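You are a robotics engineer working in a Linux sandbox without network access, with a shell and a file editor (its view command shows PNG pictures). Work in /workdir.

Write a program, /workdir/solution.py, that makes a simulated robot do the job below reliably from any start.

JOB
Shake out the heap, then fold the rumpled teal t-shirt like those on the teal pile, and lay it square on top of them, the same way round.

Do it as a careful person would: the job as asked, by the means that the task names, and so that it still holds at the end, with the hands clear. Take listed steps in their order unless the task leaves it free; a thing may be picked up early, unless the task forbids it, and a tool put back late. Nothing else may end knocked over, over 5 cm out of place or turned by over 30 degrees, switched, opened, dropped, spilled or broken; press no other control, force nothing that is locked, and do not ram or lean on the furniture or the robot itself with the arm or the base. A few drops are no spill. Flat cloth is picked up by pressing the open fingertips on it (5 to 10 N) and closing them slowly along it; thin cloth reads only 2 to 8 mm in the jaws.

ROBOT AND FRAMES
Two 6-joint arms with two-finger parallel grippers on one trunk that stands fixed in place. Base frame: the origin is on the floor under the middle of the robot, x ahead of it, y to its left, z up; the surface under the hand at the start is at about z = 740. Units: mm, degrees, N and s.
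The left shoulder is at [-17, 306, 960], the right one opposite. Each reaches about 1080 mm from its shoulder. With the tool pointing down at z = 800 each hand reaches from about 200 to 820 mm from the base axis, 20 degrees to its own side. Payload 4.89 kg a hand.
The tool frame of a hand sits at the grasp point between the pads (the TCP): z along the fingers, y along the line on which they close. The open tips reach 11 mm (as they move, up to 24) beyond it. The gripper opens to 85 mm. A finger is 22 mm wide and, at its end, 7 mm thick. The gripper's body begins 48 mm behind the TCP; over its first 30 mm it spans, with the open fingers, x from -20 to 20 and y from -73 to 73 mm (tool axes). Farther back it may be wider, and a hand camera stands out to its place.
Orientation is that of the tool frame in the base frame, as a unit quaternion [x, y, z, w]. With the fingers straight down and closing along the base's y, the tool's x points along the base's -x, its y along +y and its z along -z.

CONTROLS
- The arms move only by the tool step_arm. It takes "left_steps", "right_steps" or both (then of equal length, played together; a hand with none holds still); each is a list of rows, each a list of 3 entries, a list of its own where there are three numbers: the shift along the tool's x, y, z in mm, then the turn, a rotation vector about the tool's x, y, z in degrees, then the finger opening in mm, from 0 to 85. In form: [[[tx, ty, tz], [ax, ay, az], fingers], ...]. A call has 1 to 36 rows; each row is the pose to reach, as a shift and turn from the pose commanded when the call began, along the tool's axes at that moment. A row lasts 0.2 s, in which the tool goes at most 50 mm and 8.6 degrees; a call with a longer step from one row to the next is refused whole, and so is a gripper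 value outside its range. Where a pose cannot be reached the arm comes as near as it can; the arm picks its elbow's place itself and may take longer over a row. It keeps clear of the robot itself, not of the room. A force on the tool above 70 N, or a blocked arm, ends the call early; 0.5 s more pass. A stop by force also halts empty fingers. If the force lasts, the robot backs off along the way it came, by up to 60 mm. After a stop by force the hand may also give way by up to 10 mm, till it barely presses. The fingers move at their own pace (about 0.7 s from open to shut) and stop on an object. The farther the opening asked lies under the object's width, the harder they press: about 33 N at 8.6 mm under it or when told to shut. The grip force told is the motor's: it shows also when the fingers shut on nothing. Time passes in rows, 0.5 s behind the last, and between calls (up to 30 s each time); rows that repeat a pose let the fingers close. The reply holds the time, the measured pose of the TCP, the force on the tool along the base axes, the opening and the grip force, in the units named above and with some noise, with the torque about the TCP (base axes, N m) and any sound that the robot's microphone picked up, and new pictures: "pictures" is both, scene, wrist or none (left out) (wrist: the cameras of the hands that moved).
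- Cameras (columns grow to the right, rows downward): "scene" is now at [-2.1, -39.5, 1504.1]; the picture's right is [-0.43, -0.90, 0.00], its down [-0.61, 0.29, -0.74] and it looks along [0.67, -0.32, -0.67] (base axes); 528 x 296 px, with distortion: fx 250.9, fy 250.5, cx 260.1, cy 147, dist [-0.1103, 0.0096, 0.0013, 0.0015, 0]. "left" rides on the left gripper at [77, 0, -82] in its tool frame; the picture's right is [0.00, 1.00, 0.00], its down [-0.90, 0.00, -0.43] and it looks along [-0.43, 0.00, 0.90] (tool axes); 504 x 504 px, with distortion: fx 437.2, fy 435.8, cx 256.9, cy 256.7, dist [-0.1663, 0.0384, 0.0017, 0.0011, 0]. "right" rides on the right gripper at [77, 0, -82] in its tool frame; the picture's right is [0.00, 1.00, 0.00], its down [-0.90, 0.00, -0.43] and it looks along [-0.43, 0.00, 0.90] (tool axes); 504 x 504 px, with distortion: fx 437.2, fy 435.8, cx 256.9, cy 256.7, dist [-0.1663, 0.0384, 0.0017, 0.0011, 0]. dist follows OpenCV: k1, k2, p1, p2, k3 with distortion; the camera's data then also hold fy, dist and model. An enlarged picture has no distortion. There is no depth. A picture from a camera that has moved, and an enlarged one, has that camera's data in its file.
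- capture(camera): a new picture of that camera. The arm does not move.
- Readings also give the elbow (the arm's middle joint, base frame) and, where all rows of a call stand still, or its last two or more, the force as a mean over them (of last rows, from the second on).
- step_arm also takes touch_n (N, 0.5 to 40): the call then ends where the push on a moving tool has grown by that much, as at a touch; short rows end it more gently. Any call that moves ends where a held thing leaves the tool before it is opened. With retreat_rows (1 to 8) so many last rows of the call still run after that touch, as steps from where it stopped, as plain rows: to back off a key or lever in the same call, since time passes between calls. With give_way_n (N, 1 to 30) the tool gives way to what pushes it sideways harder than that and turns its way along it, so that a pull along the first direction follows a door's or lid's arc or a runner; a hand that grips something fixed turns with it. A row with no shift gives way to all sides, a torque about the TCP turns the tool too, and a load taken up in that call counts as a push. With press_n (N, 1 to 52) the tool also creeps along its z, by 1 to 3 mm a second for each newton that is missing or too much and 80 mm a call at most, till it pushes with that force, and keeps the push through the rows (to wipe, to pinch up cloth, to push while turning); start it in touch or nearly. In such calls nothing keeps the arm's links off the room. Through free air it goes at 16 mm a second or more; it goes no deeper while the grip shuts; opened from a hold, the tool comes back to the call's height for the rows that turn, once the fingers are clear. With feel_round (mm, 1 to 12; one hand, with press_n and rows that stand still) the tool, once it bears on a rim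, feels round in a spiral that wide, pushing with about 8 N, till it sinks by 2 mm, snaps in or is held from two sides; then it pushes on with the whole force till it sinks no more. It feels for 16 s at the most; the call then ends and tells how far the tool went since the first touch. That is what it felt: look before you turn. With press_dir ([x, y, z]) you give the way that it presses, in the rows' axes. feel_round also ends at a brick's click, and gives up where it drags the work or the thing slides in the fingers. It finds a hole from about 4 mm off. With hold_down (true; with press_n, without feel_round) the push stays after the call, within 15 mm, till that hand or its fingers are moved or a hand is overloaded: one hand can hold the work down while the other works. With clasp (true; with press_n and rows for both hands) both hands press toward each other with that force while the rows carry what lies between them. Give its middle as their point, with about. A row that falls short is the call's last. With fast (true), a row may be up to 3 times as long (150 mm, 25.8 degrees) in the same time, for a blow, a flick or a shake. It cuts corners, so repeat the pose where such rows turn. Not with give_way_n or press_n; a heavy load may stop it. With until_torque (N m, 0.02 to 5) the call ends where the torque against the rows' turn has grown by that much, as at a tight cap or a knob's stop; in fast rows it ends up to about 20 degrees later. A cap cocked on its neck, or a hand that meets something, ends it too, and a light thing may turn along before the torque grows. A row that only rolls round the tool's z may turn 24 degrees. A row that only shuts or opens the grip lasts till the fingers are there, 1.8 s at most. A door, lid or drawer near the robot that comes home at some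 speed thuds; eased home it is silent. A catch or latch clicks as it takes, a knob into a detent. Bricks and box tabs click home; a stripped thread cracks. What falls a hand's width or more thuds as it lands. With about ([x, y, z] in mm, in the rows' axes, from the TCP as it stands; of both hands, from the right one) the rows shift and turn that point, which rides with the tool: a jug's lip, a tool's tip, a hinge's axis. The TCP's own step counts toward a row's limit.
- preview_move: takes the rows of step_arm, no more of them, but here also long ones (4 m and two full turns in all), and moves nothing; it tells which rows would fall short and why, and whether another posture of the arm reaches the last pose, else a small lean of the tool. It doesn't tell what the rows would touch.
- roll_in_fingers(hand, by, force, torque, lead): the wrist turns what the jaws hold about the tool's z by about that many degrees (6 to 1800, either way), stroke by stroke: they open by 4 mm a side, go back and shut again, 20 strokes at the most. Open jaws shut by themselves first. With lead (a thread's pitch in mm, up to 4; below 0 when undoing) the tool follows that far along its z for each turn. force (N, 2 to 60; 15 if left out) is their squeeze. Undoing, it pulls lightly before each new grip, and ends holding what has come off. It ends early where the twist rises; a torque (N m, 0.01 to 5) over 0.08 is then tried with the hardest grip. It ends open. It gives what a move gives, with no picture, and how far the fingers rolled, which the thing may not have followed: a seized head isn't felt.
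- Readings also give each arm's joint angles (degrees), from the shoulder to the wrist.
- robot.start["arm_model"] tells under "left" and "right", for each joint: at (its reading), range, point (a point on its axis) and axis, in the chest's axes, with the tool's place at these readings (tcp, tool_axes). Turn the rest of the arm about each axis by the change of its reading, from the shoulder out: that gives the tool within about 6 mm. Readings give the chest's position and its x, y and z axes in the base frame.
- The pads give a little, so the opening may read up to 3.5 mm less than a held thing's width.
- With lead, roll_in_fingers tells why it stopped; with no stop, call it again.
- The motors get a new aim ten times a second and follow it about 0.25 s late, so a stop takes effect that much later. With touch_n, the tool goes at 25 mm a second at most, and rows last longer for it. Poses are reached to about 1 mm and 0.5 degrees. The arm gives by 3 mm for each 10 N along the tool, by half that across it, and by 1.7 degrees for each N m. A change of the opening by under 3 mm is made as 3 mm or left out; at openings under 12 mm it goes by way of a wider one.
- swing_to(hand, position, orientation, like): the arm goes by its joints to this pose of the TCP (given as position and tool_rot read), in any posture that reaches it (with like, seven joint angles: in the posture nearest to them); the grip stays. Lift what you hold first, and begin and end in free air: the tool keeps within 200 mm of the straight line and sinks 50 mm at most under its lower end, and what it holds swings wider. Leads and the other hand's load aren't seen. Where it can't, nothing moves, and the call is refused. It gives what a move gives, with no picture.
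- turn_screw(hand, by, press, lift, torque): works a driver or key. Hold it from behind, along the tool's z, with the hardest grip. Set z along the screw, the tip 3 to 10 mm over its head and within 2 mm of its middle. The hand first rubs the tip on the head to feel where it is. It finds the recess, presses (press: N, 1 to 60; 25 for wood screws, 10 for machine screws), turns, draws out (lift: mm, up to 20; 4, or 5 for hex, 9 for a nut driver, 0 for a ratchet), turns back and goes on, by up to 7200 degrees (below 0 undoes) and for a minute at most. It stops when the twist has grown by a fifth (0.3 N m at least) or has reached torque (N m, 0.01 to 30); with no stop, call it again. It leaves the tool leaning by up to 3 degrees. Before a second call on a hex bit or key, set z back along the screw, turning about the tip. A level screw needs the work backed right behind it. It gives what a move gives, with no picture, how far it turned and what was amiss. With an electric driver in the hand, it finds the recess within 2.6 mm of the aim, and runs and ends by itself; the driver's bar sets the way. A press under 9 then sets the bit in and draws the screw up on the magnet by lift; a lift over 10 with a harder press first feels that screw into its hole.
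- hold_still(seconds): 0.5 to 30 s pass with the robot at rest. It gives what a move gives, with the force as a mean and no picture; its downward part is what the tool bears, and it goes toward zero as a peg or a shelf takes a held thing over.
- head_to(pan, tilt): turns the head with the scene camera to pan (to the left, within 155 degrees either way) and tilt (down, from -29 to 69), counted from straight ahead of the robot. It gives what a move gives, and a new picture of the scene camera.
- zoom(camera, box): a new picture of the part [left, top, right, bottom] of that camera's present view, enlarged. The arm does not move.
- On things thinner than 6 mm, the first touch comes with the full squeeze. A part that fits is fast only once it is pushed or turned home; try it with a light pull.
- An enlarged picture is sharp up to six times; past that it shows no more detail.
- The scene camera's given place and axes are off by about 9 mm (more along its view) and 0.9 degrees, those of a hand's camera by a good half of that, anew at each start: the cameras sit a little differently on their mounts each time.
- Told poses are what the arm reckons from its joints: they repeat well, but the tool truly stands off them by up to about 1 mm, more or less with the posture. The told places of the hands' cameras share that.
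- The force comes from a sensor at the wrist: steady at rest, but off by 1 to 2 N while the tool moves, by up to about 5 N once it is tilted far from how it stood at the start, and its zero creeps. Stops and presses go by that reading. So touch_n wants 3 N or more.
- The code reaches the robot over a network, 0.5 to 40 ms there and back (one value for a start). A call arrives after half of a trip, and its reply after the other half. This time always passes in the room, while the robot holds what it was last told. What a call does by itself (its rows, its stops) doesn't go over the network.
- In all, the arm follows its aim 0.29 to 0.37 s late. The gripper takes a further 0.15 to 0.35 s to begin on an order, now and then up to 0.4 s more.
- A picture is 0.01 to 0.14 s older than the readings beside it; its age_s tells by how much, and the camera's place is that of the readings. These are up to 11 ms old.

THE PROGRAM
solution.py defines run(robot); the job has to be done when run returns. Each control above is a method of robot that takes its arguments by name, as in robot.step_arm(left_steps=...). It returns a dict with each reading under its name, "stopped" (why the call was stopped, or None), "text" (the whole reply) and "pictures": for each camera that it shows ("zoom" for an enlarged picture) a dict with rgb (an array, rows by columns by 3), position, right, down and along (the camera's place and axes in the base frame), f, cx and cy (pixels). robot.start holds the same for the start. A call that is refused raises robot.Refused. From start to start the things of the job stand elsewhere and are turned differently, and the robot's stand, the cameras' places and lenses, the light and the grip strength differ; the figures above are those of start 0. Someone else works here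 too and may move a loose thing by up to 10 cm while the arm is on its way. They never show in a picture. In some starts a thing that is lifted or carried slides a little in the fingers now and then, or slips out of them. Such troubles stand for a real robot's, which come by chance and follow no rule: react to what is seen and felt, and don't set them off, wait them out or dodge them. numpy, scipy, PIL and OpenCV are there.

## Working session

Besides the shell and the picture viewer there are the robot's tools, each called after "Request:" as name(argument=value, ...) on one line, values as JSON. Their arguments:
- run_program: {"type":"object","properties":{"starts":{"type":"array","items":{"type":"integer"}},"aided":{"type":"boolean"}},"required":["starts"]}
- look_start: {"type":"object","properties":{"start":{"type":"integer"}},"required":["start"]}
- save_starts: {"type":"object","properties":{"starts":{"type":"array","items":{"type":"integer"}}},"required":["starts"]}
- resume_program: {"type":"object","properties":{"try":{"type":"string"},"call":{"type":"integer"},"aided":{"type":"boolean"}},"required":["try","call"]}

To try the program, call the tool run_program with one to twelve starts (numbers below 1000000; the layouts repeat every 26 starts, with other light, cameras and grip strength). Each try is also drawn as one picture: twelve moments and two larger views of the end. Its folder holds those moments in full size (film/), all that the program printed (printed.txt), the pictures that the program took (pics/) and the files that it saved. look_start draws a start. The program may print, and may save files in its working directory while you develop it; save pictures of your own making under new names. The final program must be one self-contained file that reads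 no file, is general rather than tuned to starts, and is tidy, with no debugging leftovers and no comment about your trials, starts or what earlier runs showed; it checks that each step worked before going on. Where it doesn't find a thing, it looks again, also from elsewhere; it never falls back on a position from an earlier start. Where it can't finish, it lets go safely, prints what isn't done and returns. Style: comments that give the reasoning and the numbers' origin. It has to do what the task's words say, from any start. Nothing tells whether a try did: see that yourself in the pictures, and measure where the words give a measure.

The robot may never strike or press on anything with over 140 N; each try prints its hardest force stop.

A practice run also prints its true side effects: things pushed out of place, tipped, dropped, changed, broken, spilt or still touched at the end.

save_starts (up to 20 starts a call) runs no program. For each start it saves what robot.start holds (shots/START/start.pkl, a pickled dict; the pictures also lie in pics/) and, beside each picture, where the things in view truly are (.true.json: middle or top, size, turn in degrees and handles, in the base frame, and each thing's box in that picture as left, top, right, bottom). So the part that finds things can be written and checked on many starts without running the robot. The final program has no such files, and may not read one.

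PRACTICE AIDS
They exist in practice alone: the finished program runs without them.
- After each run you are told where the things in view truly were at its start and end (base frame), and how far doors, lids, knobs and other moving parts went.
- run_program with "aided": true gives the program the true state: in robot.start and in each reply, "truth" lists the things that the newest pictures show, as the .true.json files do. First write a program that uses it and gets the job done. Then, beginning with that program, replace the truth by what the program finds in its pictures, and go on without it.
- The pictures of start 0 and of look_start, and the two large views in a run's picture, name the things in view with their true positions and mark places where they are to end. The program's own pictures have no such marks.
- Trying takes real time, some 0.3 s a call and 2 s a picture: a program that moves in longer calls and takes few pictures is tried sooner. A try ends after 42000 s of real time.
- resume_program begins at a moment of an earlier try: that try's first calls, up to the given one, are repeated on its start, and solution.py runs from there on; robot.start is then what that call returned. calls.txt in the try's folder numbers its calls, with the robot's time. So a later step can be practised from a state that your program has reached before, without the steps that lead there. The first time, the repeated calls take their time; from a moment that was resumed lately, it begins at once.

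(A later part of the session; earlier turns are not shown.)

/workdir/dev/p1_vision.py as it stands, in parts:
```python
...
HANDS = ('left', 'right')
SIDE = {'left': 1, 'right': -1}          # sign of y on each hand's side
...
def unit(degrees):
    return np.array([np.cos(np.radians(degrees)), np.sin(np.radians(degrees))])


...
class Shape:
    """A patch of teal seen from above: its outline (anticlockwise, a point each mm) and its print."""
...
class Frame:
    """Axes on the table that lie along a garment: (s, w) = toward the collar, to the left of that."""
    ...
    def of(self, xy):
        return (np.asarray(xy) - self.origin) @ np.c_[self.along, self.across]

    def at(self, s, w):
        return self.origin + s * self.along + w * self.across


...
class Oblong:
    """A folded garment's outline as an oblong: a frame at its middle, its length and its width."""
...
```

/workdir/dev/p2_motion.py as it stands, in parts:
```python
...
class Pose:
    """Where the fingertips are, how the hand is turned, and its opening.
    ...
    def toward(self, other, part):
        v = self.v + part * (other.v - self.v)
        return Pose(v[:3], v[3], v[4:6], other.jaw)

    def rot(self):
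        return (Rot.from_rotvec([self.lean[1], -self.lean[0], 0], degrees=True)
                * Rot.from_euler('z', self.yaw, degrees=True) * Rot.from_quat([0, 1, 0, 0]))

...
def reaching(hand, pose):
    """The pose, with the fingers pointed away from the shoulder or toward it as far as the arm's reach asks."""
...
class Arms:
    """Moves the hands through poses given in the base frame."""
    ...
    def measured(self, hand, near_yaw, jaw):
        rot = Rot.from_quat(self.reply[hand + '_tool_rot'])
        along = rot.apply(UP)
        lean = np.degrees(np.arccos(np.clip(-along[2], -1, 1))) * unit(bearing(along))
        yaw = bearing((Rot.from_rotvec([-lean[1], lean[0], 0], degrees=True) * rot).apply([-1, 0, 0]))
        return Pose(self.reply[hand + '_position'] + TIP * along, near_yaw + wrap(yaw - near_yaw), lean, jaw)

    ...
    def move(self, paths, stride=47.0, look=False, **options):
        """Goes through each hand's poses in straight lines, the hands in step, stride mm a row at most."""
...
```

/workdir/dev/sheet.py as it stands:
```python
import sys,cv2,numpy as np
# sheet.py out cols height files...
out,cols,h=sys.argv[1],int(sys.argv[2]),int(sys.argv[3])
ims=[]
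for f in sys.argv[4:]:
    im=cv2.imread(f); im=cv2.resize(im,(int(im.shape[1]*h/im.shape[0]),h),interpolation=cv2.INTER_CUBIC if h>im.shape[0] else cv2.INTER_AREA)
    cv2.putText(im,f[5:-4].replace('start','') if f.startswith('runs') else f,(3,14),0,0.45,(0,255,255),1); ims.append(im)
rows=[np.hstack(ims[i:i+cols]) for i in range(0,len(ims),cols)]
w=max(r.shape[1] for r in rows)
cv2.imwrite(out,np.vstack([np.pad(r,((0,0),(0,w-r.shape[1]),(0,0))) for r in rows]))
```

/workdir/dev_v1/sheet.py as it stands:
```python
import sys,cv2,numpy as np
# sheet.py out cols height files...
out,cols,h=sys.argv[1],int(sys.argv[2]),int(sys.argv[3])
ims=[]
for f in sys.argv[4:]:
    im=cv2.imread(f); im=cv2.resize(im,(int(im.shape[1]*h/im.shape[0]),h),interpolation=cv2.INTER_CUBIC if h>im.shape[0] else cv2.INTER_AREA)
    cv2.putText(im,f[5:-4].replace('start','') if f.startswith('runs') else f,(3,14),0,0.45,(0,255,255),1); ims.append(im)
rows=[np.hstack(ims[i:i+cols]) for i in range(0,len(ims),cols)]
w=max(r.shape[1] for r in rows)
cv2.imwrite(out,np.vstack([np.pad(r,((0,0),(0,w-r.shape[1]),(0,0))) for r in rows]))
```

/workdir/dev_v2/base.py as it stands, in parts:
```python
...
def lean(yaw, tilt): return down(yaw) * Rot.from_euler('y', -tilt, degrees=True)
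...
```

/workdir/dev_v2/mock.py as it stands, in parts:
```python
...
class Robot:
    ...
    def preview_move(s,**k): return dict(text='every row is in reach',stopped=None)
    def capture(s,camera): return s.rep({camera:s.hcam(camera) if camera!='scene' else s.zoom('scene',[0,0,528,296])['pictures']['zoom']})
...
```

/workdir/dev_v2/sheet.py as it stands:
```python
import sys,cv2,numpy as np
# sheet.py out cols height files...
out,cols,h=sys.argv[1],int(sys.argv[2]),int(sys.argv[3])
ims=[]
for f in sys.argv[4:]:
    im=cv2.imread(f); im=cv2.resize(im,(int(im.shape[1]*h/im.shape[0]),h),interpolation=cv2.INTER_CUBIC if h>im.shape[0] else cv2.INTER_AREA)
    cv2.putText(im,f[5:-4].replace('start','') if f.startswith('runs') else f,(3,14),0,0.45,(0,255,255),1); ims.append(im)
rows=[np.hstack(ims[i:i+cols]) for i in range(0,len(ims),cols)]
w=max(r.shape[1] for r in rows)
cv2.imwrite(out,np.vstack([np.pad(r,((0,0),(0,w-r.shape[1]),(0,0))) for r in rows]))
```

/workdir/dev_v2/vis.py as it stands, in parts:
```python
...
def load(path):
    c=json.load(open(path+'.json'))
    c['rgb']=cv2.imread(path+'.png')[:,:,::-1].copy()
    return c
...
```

View /workdir/view/a.png

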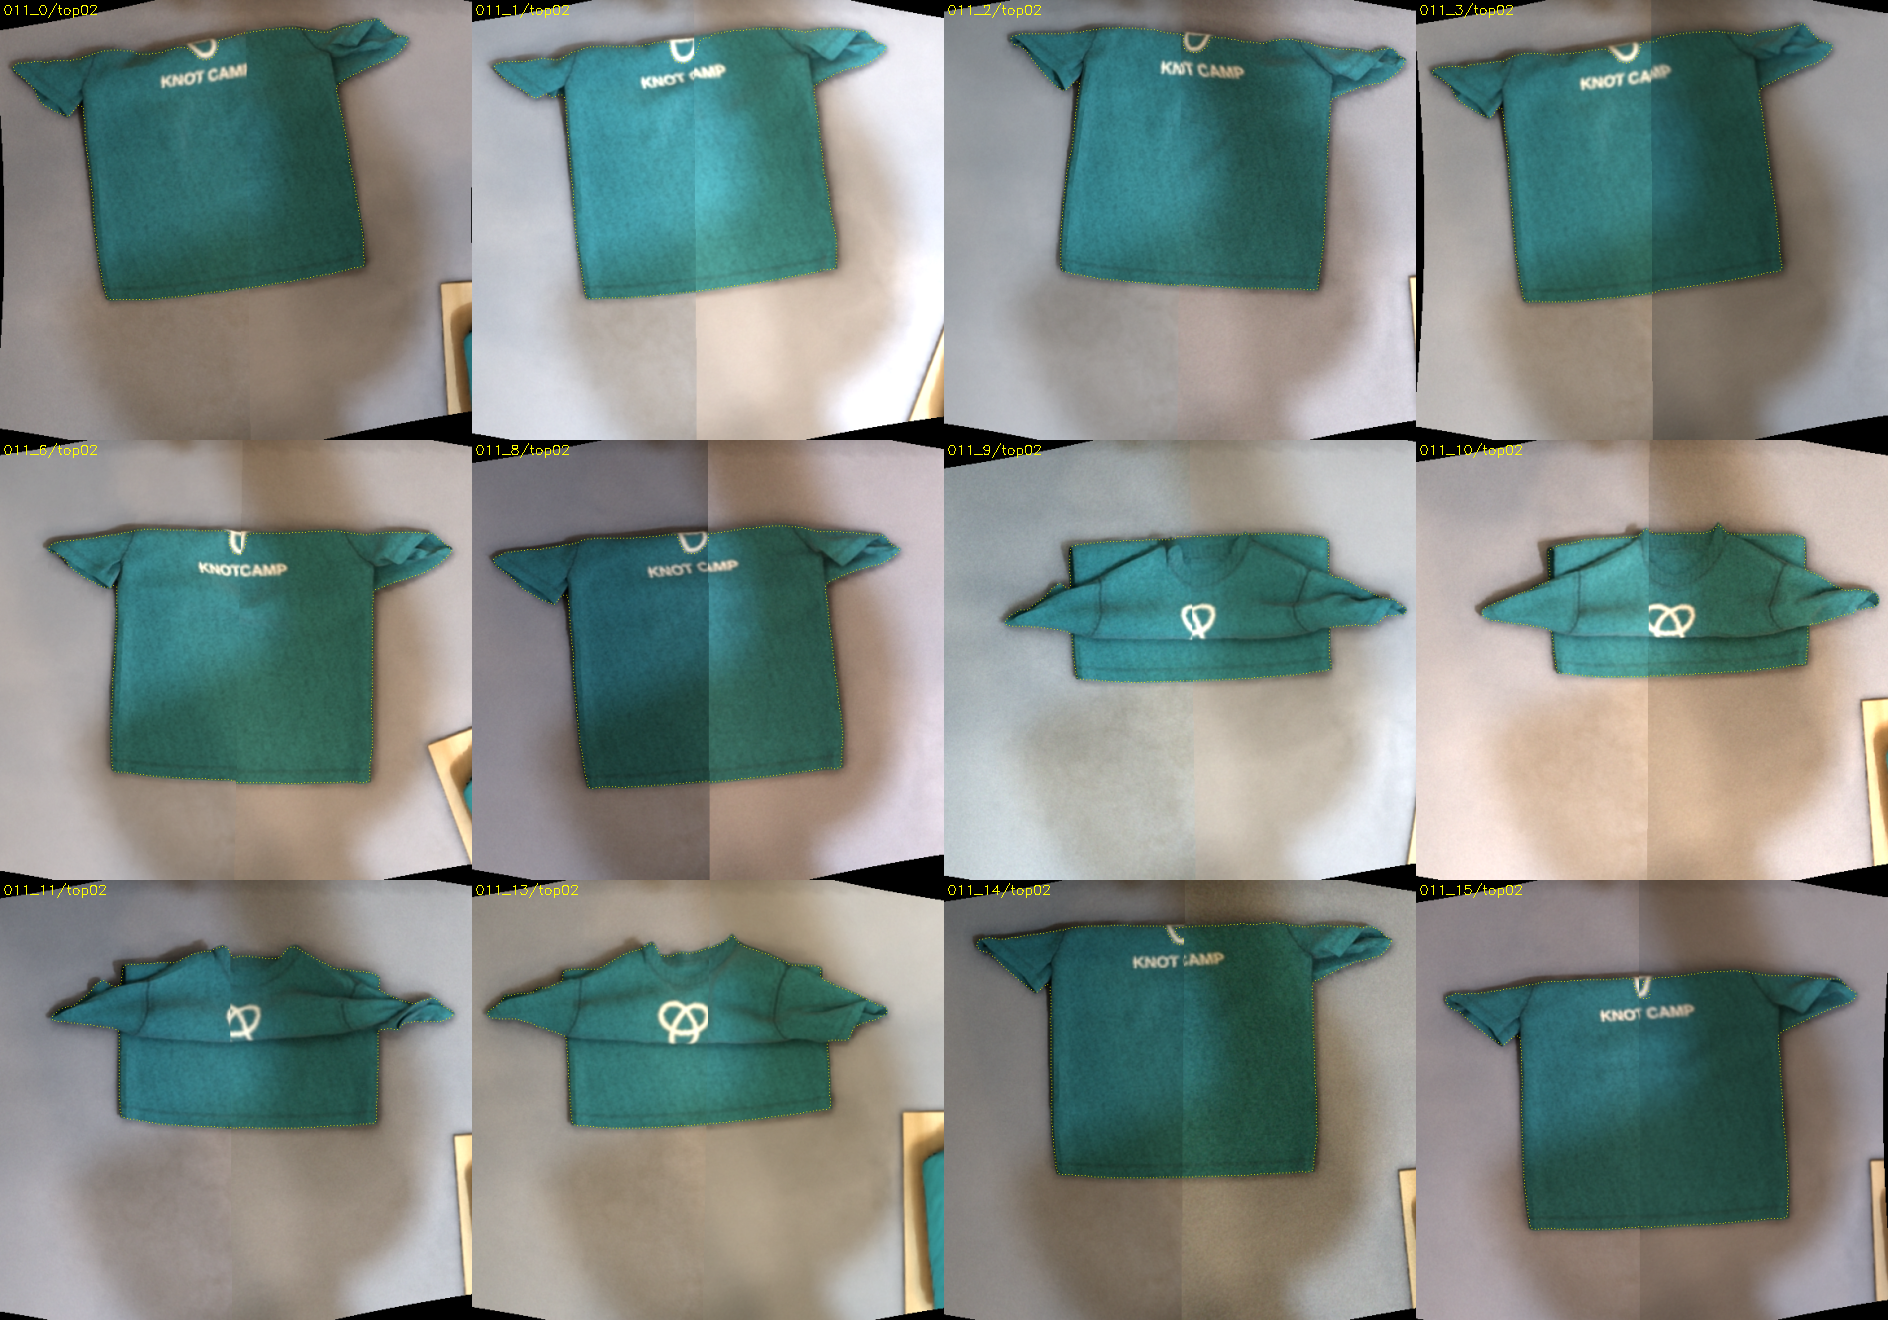

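View /workdir/view/b.png

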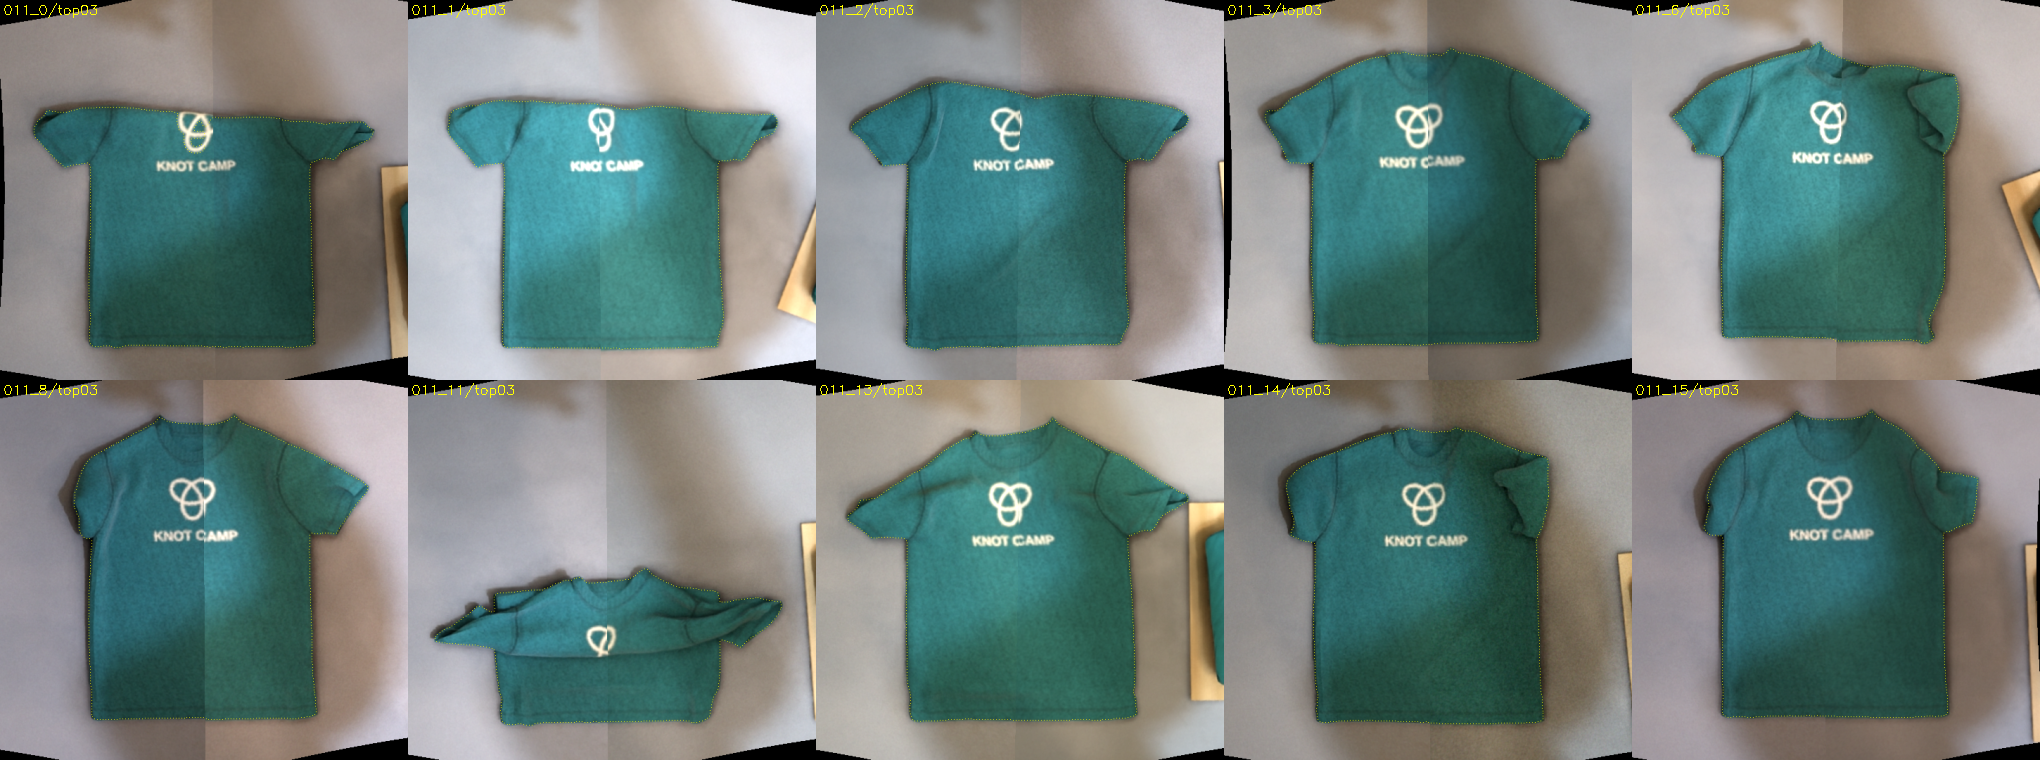

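View /workdir/view/c.png

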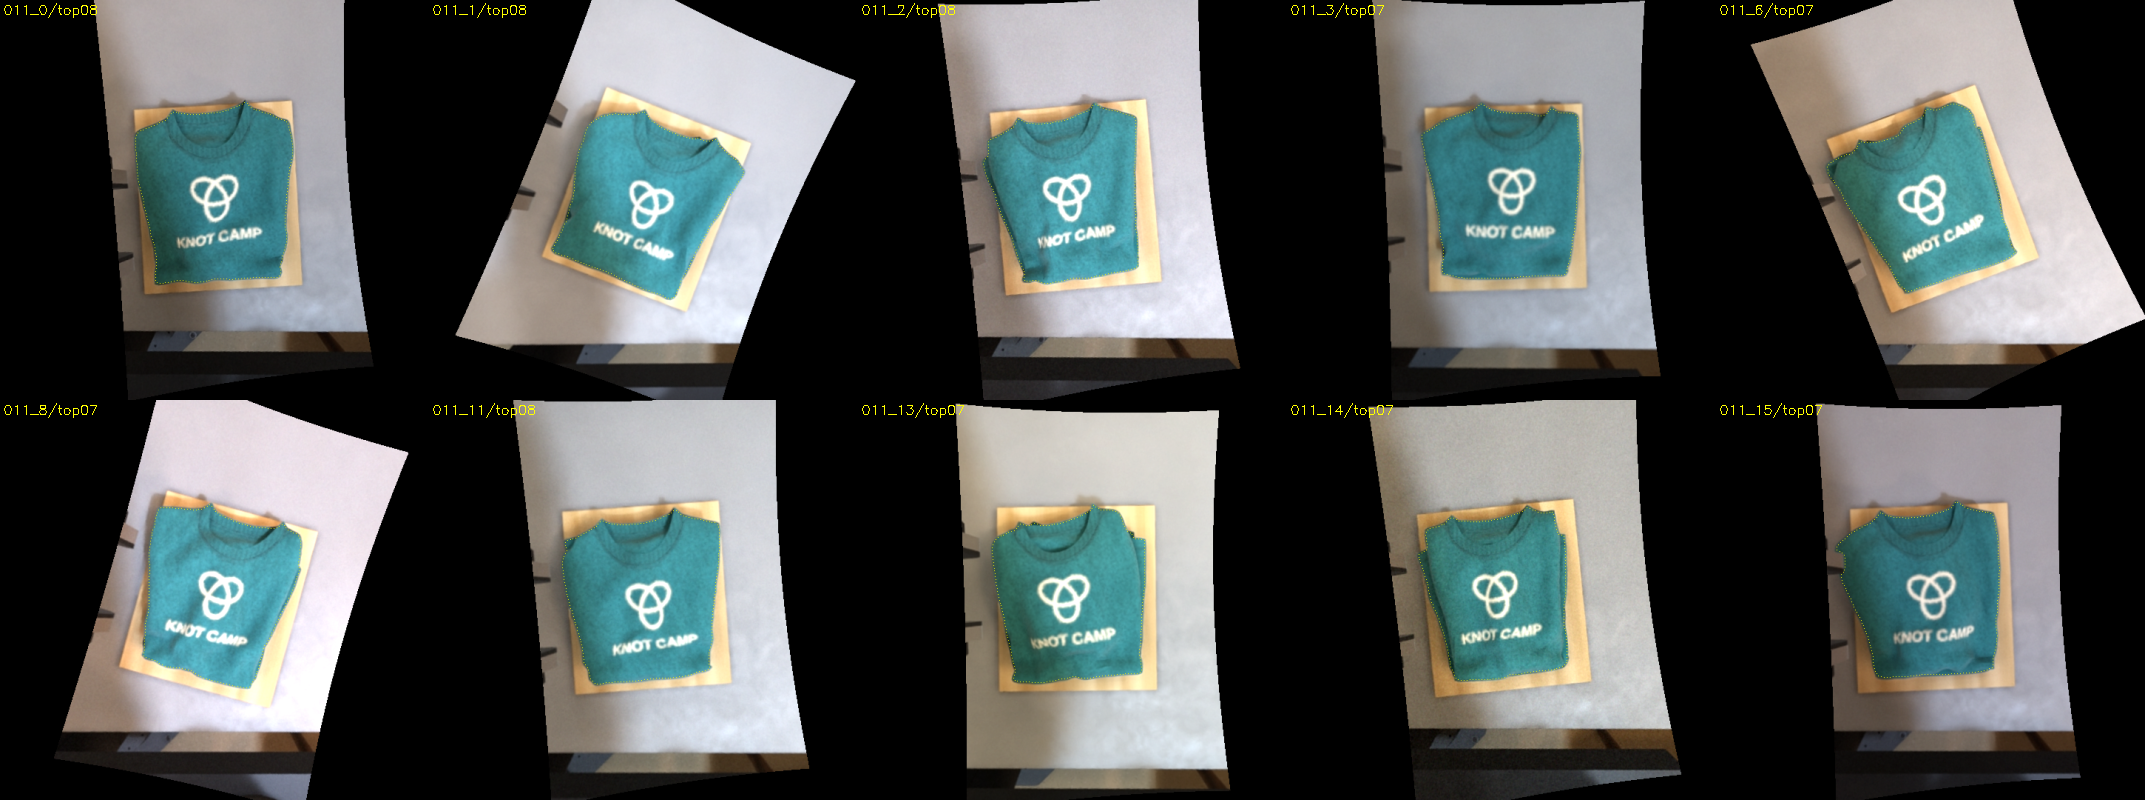

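```bash
cd /workdir; cat > dev/judge.py <<'E'
import sys,re,json,ast,glob,pickle,numpy as np,cv2
exec(open('/workdir/dev/p1_vision.py').read())
np.set_printoptions(precision=0,suppress=True,linewidth=200)
for d in sys.argv[1:]:
    k=int(d.rstrip('/').split('start')[1]); L=open(d+'/printed.txt').read().split('\n')
    T=json.load(open(f'/workdir/shots/{k%26}/pics/000_scene.true.json'))['things'][1]
    f=Frame(T['centre'][:2],unit(T['yaw']+90))
    tr=[(L[i-1][:7],ast.literal_eval(l.split('truth',1)[1].strip())) for i,l in enumerate(L) if l.startswith('    truth')]
    if not tr: continue
    t=tr[-1][1]; c=f.of(np.array(t['corners'])[:,:2]); 
    if np.abs(c).max()>250: print(k,'not on pile'); continue
    g=lambda a,b:c[np.argmax(a*c[:,0]+b*c[:,1])]
    FL,FR,NL,NR=g(1,1),g(1,-1),g(-1,1),g(-1,-1)
    sh=sorted(glob.glob(d+'/shape*.pkl')); o=pickle.load(open(sh[-1],'rb'))[0]; p=f.of(o)
    prof=[np.ptp(p[np.abs(p[:,0]-s)<3,1]) for s in (-90,-45,0,45,75)]
    r=cv2.minAreaRect(o.astype(np.float32))[1]
    so=pickle.load(open(sh[-2],'rb')); ob=Oblong(Shape(*so),np.array([1.,0])); q=ob.frame.of(so[0])
    sp=[np.ptp(q[np.abs(q[:,0]-s)<3,1]) for s in (-195,-110,-10,60,120,170)]
    print('%2d'%k,'FL',FL,'FR',FR,'NL',NL,'NR',NR,'far w %.0f near w %.0f'%(FL[1]-FR[1],NL[1]-NR[1]),'neck',f.of(t['neck'][:2]),'top',t['top_z'],'| strip',np.array(sp),'stack',np.array(prof),'rect',np.array(sorted(r)),'fill %.2f'%(cv2.contourArea(o.astype(np.float32))/np.prod(r)))
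E
python3 dev/judge.py $(for k in 0 1 2 3 6 8 11 13 14 15; do echo runs/011_start$k; done); python3 dev/judge.py runs/010_start{0,1,2,3,9,10,11}
python3 dev/sheet.py view/a.png 5 400 $(for k in 0 1 2 3 6 8 11 13 14 15; do ls runs/011_start$k/top*.png | tail -2 | head -1; done); python3 dev/sheet.py view/b.png 5 280 $(for k in 0 1 2 3 6 8 11 13 14 15; do ls runs/011_start$k/side*.png | head -1; done) $(for k in 0 1 2 3 6 8 11 13 14 15; do ls runs/011_start$k/side*.png | tail -1; done)
```

```text
 0 FL [ 92. 100.] FR [  96. -108.] NL [-107.   88.] NR [-111.  -78.] far w 208 near w 165 neck [116.  -3.] top 827.0 | strip [173. 178. 176. 175. 184. 180.] stack [172. 182. 195. 211. 211.] rect [212. 239.] fill 0.85
 1 FL [82. 91.] FR [  80. -120.] NL [-106.   92.] NR [-117.  -81.] far w 210 near w 173 neck [100. -15.] top 825.0 | strip [174. 178. 174. 173. 182. 182.] stack [176. 182. 199. 213. 215.] rect [219. 224.] fill 0.83
 2 FL [ 87. 104.] FR [ 96. -99.] NL [-104.   76.] NR [-102.  -78.] far w 204 near w 154 neck [107.   6.] top 828.0 | strip [161. 150. 149. 138. 147. 157.] stack [156. 169. 187. 203. 201.] rect [213. 229.] fill 0.80
 3 FL [ 87. 104.] FR [ 105. -110.] NL [-97.  84.] NR [-107.  -81.] far w 213 near w 166 neck [118. -29.] top 831.0 | strip [170. 175. 175. 176. 184. 189.] stack [173. 183. 192. 206. 210.] rect [214. 235.] fill 0.84
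 6 FL [ 98. 120.] FR [107. -79.] NL [-105.   77.] NR [-109.  -84.] far w 199 near w 161 neck [98.  5.] top 826.0 | strip [202. 163. 154. 153. 160. 161.] stack [162. 175. 191. 204. 208.] rect [210. 229.] fill 0.82
 8 FL [96. 99.] FR [102. -95.] NL [-97.  76.] NR [-105.  -75.] far w 194 near w 150 neck [109. -16.] top 830.0 | strip [161. 155. 152. 153. 162. 168.] stack [156. 166. 185. 203. 202.] rect [206. 228.] fill 0.83
11 FL [88. 99.] FR [  89. -113.] NL [-101.   81.] NR [-107.  -78.] far w 212 near w 159 neck [103.  -4.] top 828.0 | strip [160. 165. 161. 168. 176. 176.] stack [164. 180. 199. 212. 208.] rect [216. 225.] fill 0.83
13 FL [ 74. 106.] FR [108. -67.] NL [-107.   82.] NR [-103.  -87.] far w 173 near w 169 neck [104.  14.] top 830.0 | strip [184. 176. 168. 165. 168. 152.] stack [172. 183. 196. 204. 205.] rect [206. 231.] fill 0.84
14 FL [101.  88.] FR [105. -86.] NL [-101.   69.] NR [-95. -76.] far w 175 near w 145 neck [108.   1.] top 829.0 | strip [163. 157. 145. 140. 158. 152.] stack [157. 163. 182. 194. 195.] rect [199. 224.] fill 0.84
15 FL [ 80. 119.] FR [106. -93.] NL [-102.   80.] NR [-101.  -81.] far w 211 near w 161 neck [113.   5.] top 829.0 | strip [173. 169. 163. 162. 170. 172.] stack [161. 175. 199. 211. 218.] rect [217. 231.] fill 0.82
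 0 FL [ 67. 113.] FR [ 83. -99.] NL [-131.  105.] NR [-133. -102.] far w 211 near w 207 neck [81. -4.] top 817.0 | strip [203. 211. 209. 201. 206. 203.] stack [216. 224. 240. 236. 212.] rect [247. 248.] fill 0.85
 1 FL [ 79. 123.] FR [  83. -107.] NL [-117.  101.] NR [-118. -100.] far w 231 near w 202 neck [108.  -4.] top 822.0 | strip [209. 203. 203. 202. 206. 207.] stack [216. 229. 238. 238. 227.] rect [240. 248.] fill 0.88
 2 FL [ 68. 124.] FR [  75. -128.] NL [-123.  106.] NR [-124. -106.] far w 252 near w 211 neck [ 98. -24.] top 813.0 | strip [223. 221. 217. 214. 218. 217.] stack [223. 235. 245. 253. 245.] rect [244. 253.] fill 0.87
 3 FL [79. 83.] FR [  79. -109.] NL [-126.   99.] NR [-136.  -99.] far w 192 near w 198 neck [ 88. -24.] top 821.0 | strip [225. 214. 210. 205. 212. 201.] stack [207. 224. 231. 225. 215.] rect [234. 247.] fill 0.88
 9 FL [ 67. 118.] FR [  72. -117.] NL [-120.  102.] NR [-124. -104.] far w 235 near w 206 neck [91. -9.] top 819.0 | strip [222. 224. 222. 217. 224. 218.] stack [231. 240. 246. 254. 232.] rect [238. 255.] fill 0.88
10 FL [86. 99.] FR [  90. -108.] NL [-119.  102.] NR [-120.  -95.] far w 207 near w 197 neck [ 99. -22.] top 819.0 | strip [206. 208. 201. 192. 192. 187.] stack [207. 216. 228. 238. 226.] rect [239. 244.] fill 0.85
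11 FL [ 74. 123.] FR [  91. -105.] NL [-114.   97.] NR [-110.  -96.] far w 228 near w 194 neck [112.  -4.] top 824.0 | strip [199. 198. 199. 197. 208. 207.] stack [209. 225. 230. 236. 240.] rect [240. 241.] fill 0.88
```

View /workdir/view/a.png

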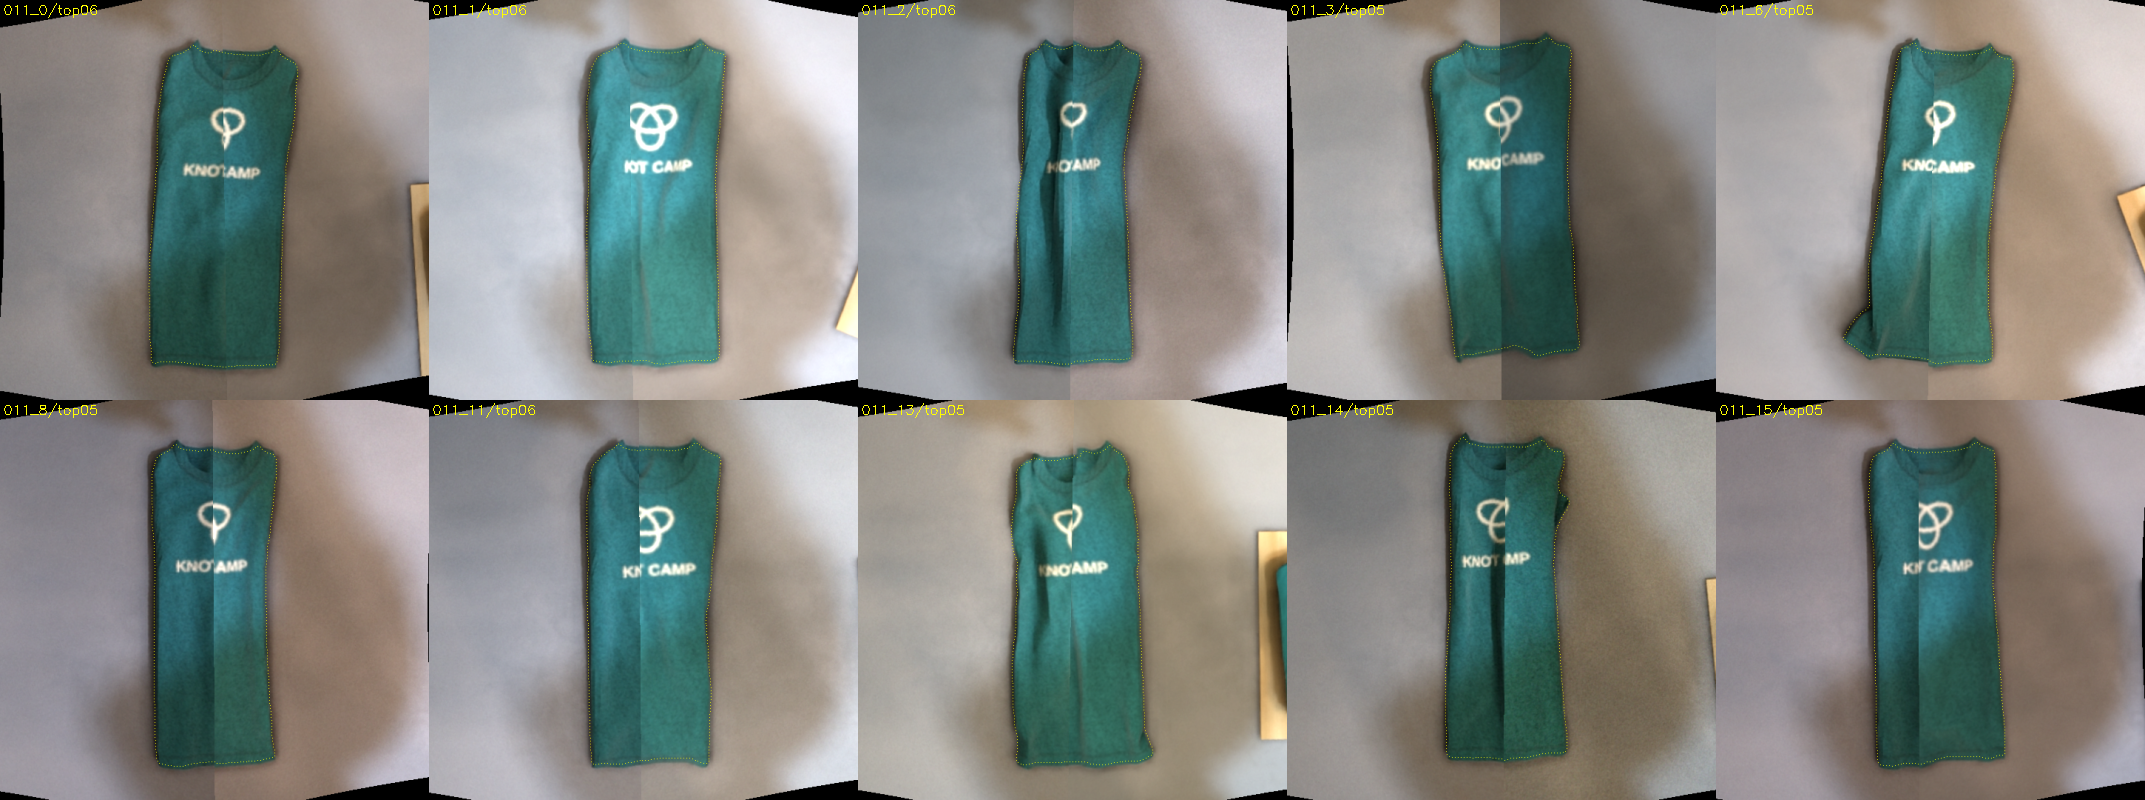

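View /workdir/view/b.png

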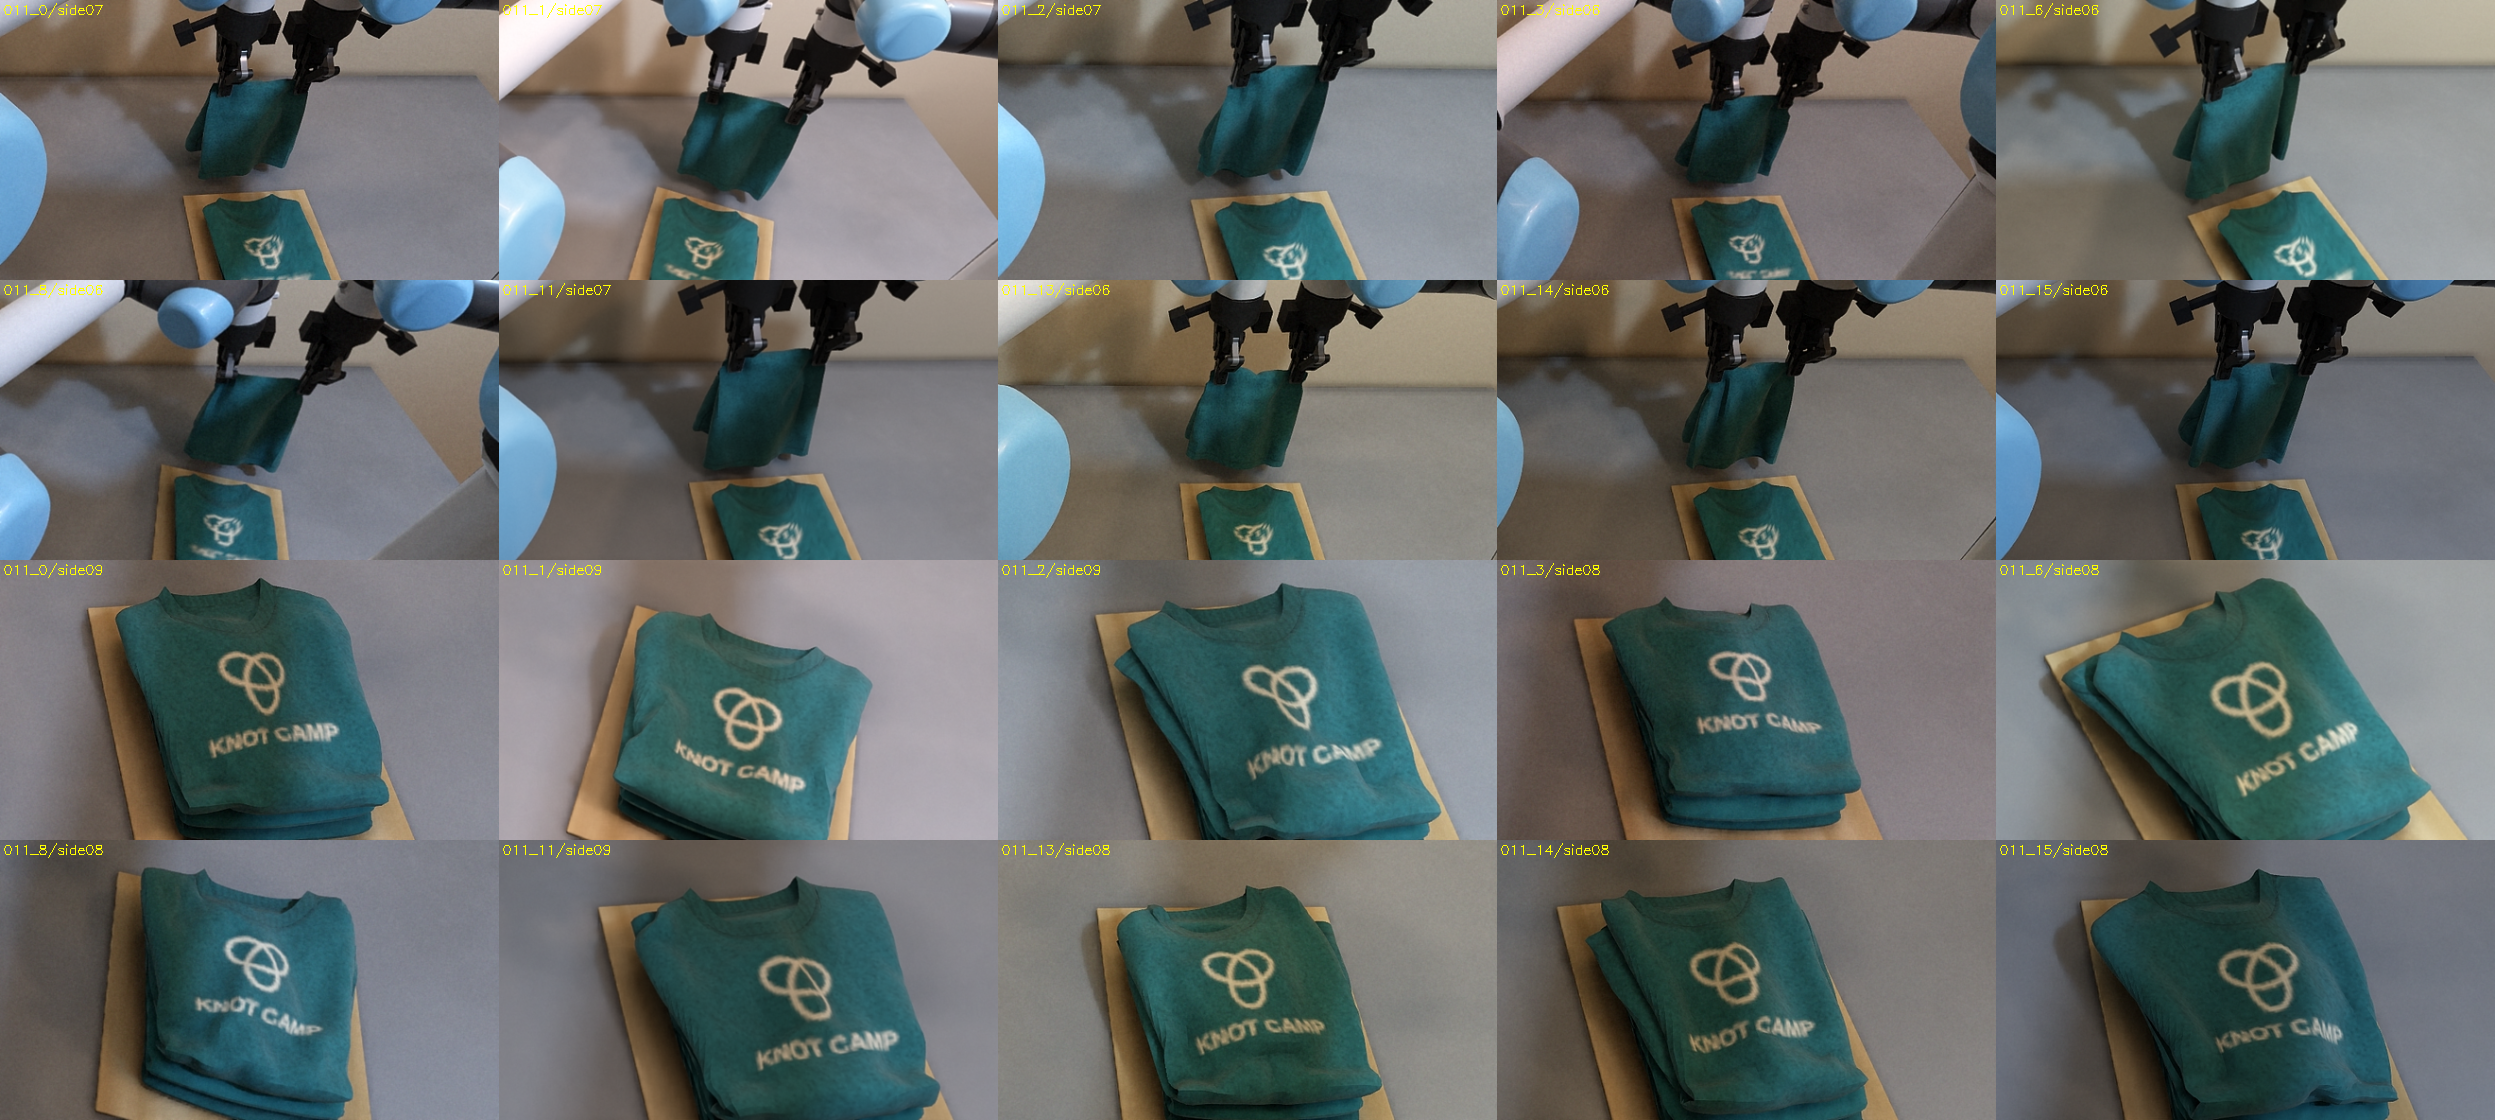

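```bash
cd /workdir; cat > dev/probe.py <<'E'


def run(robot):
    arms = Arms(robot)
    def pair(c, turn, spread, tilt, z):
        f = Frame(c, unit(turn))
        return {h: reaching(h, Pose([*f.at(0, SIDE[h] * spread), z], turn - 90 * SIDE[h], -SIDE[h] * tilt * f.across, 56)) for h in HANDS}
    def preview(goal):
        call = {}
        for h, p in goal.items():
            back, tcp = arms.pose[h].rot().inv(), arms.pose[h].tcp()
            call[h + '_steps'] = [[back.apply(q.tcp() - tcp).tolist(), (back * q.rot()).as_rotvec(degrees=True).tolist(), 56.0] for q in (arms.pose[h].toward(p, .5), p)]
        return robot.preview_move(**call)['text'][:230].replace('\n', ' ')
    arms.move({'left': Pose([450, 300, 1050], 0, jaw=85), 'right': Pose([450, -400, 1100], 0, jaw=85)})
    for c, turn in (((490, 110), 0), ((340, -240), 22), ((320, -340), -14)):
        arms.move(pair(c, turn, 80, 10, 900))
        for spread in (55, 45, 38, 30):
            for tilt in (0, 6, 12, 18):
                print(c, spread, tilt, preview(pair(c, turn, spread, tilt, 900)))
        g = pair(c, turn, 38, 12, 900); arms.move(g)
        print('moved', [(np.round(arms.measured(h, 0, 0).tip - g[h].tip, 1), g[h].lean.round()) for h in HANDS], arms.reply['left_ft_force'], arms.reply['stopped'])
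        cv2.imwrite('p%d.png' % turn, robot.capture(camera='scene')['pictures']['scene']['rgb'][:, :, ::-1])
        arms.move(pair(c, turn, 80, 10, 900))
def note(*a): print(*a)
E
cat dev/p1_vision.py dev/p2_motion.py dev/probe.py > solution.py
```

```text
(no output)
```

Request:
run_program(starts=[0], aided=true)

```text
start 0: the program ran to its end; ended at 16 s after 61 calls; force stops 0; side effects: none; picture: runs/012_start0/film.png
truly, at the start (base frame, mm): teal t-shirt middle [752.0, -382.0, 772.0], its own corners (two of the hem, then the upper outer ends) [[673.0, -377.0, 741.0], [746.0, -378.0, 741.0], [789.0, -486.0, 741.0], [707.0, -299.0, 741.0]], the middle of its top edge [833.0, -415.0, 745.0], 20% lying open; folded teal t-shirt middle [401.0, -273.0, 777.0], turned -85.0 degrees; folded teal t-shirt middle [403.0, -279.0, 756.0], turned -88.0 degrees; shirt board middle [401.0, -278.0, 743.0], turned -87.0 degrees
truly, at the end (base frame, mm): teal t-shirt middle [752.0, -382.0, 772.0], its own corners (two of the hem, then the upper outer ends) [[673.0, -377.0, 741.0], [746.0, -378.0, 741.0], [789.0, -486.0, 741.0], [707.0, -299.0, 741.0]], the middle of its top edge [833.0, -415.0, 745.0], 20% lying open; folded teal t-shirt middle [401.0, -273.0, 777.0], turned -85.0 degrees; folded teal t-shirt middle [403.0, -279.0, 756.0], turned -88.0 degrees; shirt board middle [401.0, -278.0, 743.0], turned -87.0 degrees

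(490, 110) 55 6 every row is in reach
(490, 110) 55 12 every row is in reach
(490, 110) 55 18 every row is in reach
(490, 110) 45 0 every row is in reach
(490, 110) 45 6 every row is in reach
(490, 110) 45 12 every row is in reach
(490, 110) 45 18 every row is in reach
(490, 110) 38 0 every row is in reach
(490, 110) 38 6 every row is in reach
(490, 110) 38 12 every row is in reach
(490, 110) 38 18 every row is in reach
(490, 110) 30 0 every row is in reach
(490, 110) 30 6 every row is in reach
(490, 110) 30 12 every row is in reach
(490, 110) 30 18 every row is in reach
moved [(array([-0.3,  0.3, -0.4]), array([  0., -12.])), (array([-0.8,  0.2, -0.1]), array([-0., 12.]))] [0.1, 1.0, -0.2] None
(340, -240) 55 0 every row is in reach
(340, -240) 55 6 every row is in reach
(340, -240) 55 12 every row is in reach
(340, -240) 55 18 every row is in reach
(340, -240) 45 0 every row is in reach
(340, -240) 45 6 every row is in reach
(340, -240) 45 12 every row is in reach
(340, -240) 45 18 every row is in reach
(340, -240) 38 0 left hand would fall short: row 2 (row 2: the arm would meet the other arm; short by 6.0 mm and 1.0 degrees; another posture of the arm reaches the last pose)
(340, -240) 38 6 every row is in reach
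(340, -240) 38 12 every row is in reach
(340, -240) 38 18 every row is in reach
(340, -240) 30 0 every row is in reach
(340, -240) 30 6 every row is in reach
(340, -240) 30 12 every row is in reach
(340, -240) 30 18 every row is in reach
moved [(array([ 0.1,  0.5, -0.3]), array([  4., -11.])), (array([-0.5, -0.3, -0.1]), array([-4., 11.]))] [-0.6, 0.0, -0.1] None
(320, -340) 55 0 every row is in reach
(320, -340) 55 6 every row is in reach
(320, -340) 55 12 every row is in reach
(320, -340) 55 18 every row is in reach
(320, -340) 45 0 every row is in reach
(320, -340) 45 6 every row is in reach
(320, -340) 45 12 every row is in reach
(320, -340) 45 18 every row is in reach
(320, -340) 38 0 left hand would fall short: row 2 (row 2: the arm would meet the other arm; short by 6.0 mm and 1.0 degrees; another posture of the arm reaches the last pose)
(320, -340) 38 6 every row is in reach
(320, -340) 38 12 every row is in reach
(320, -340) 38 18 every row is in reach
(320, -340) 30 0 every row is in reach
(320, -340) 30 6 every row is in reach
(320, -340) 30 12 every row is in reach
(320, -340) 30 18 every row is in reach
moved [(array([-0.2, -0.2,  0.1]), array([ -3., -12.])), (array([-0.7,  0. , -0.2]), array([-1., 11.]))] [-0.1, -0.1, 0.2] None
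```

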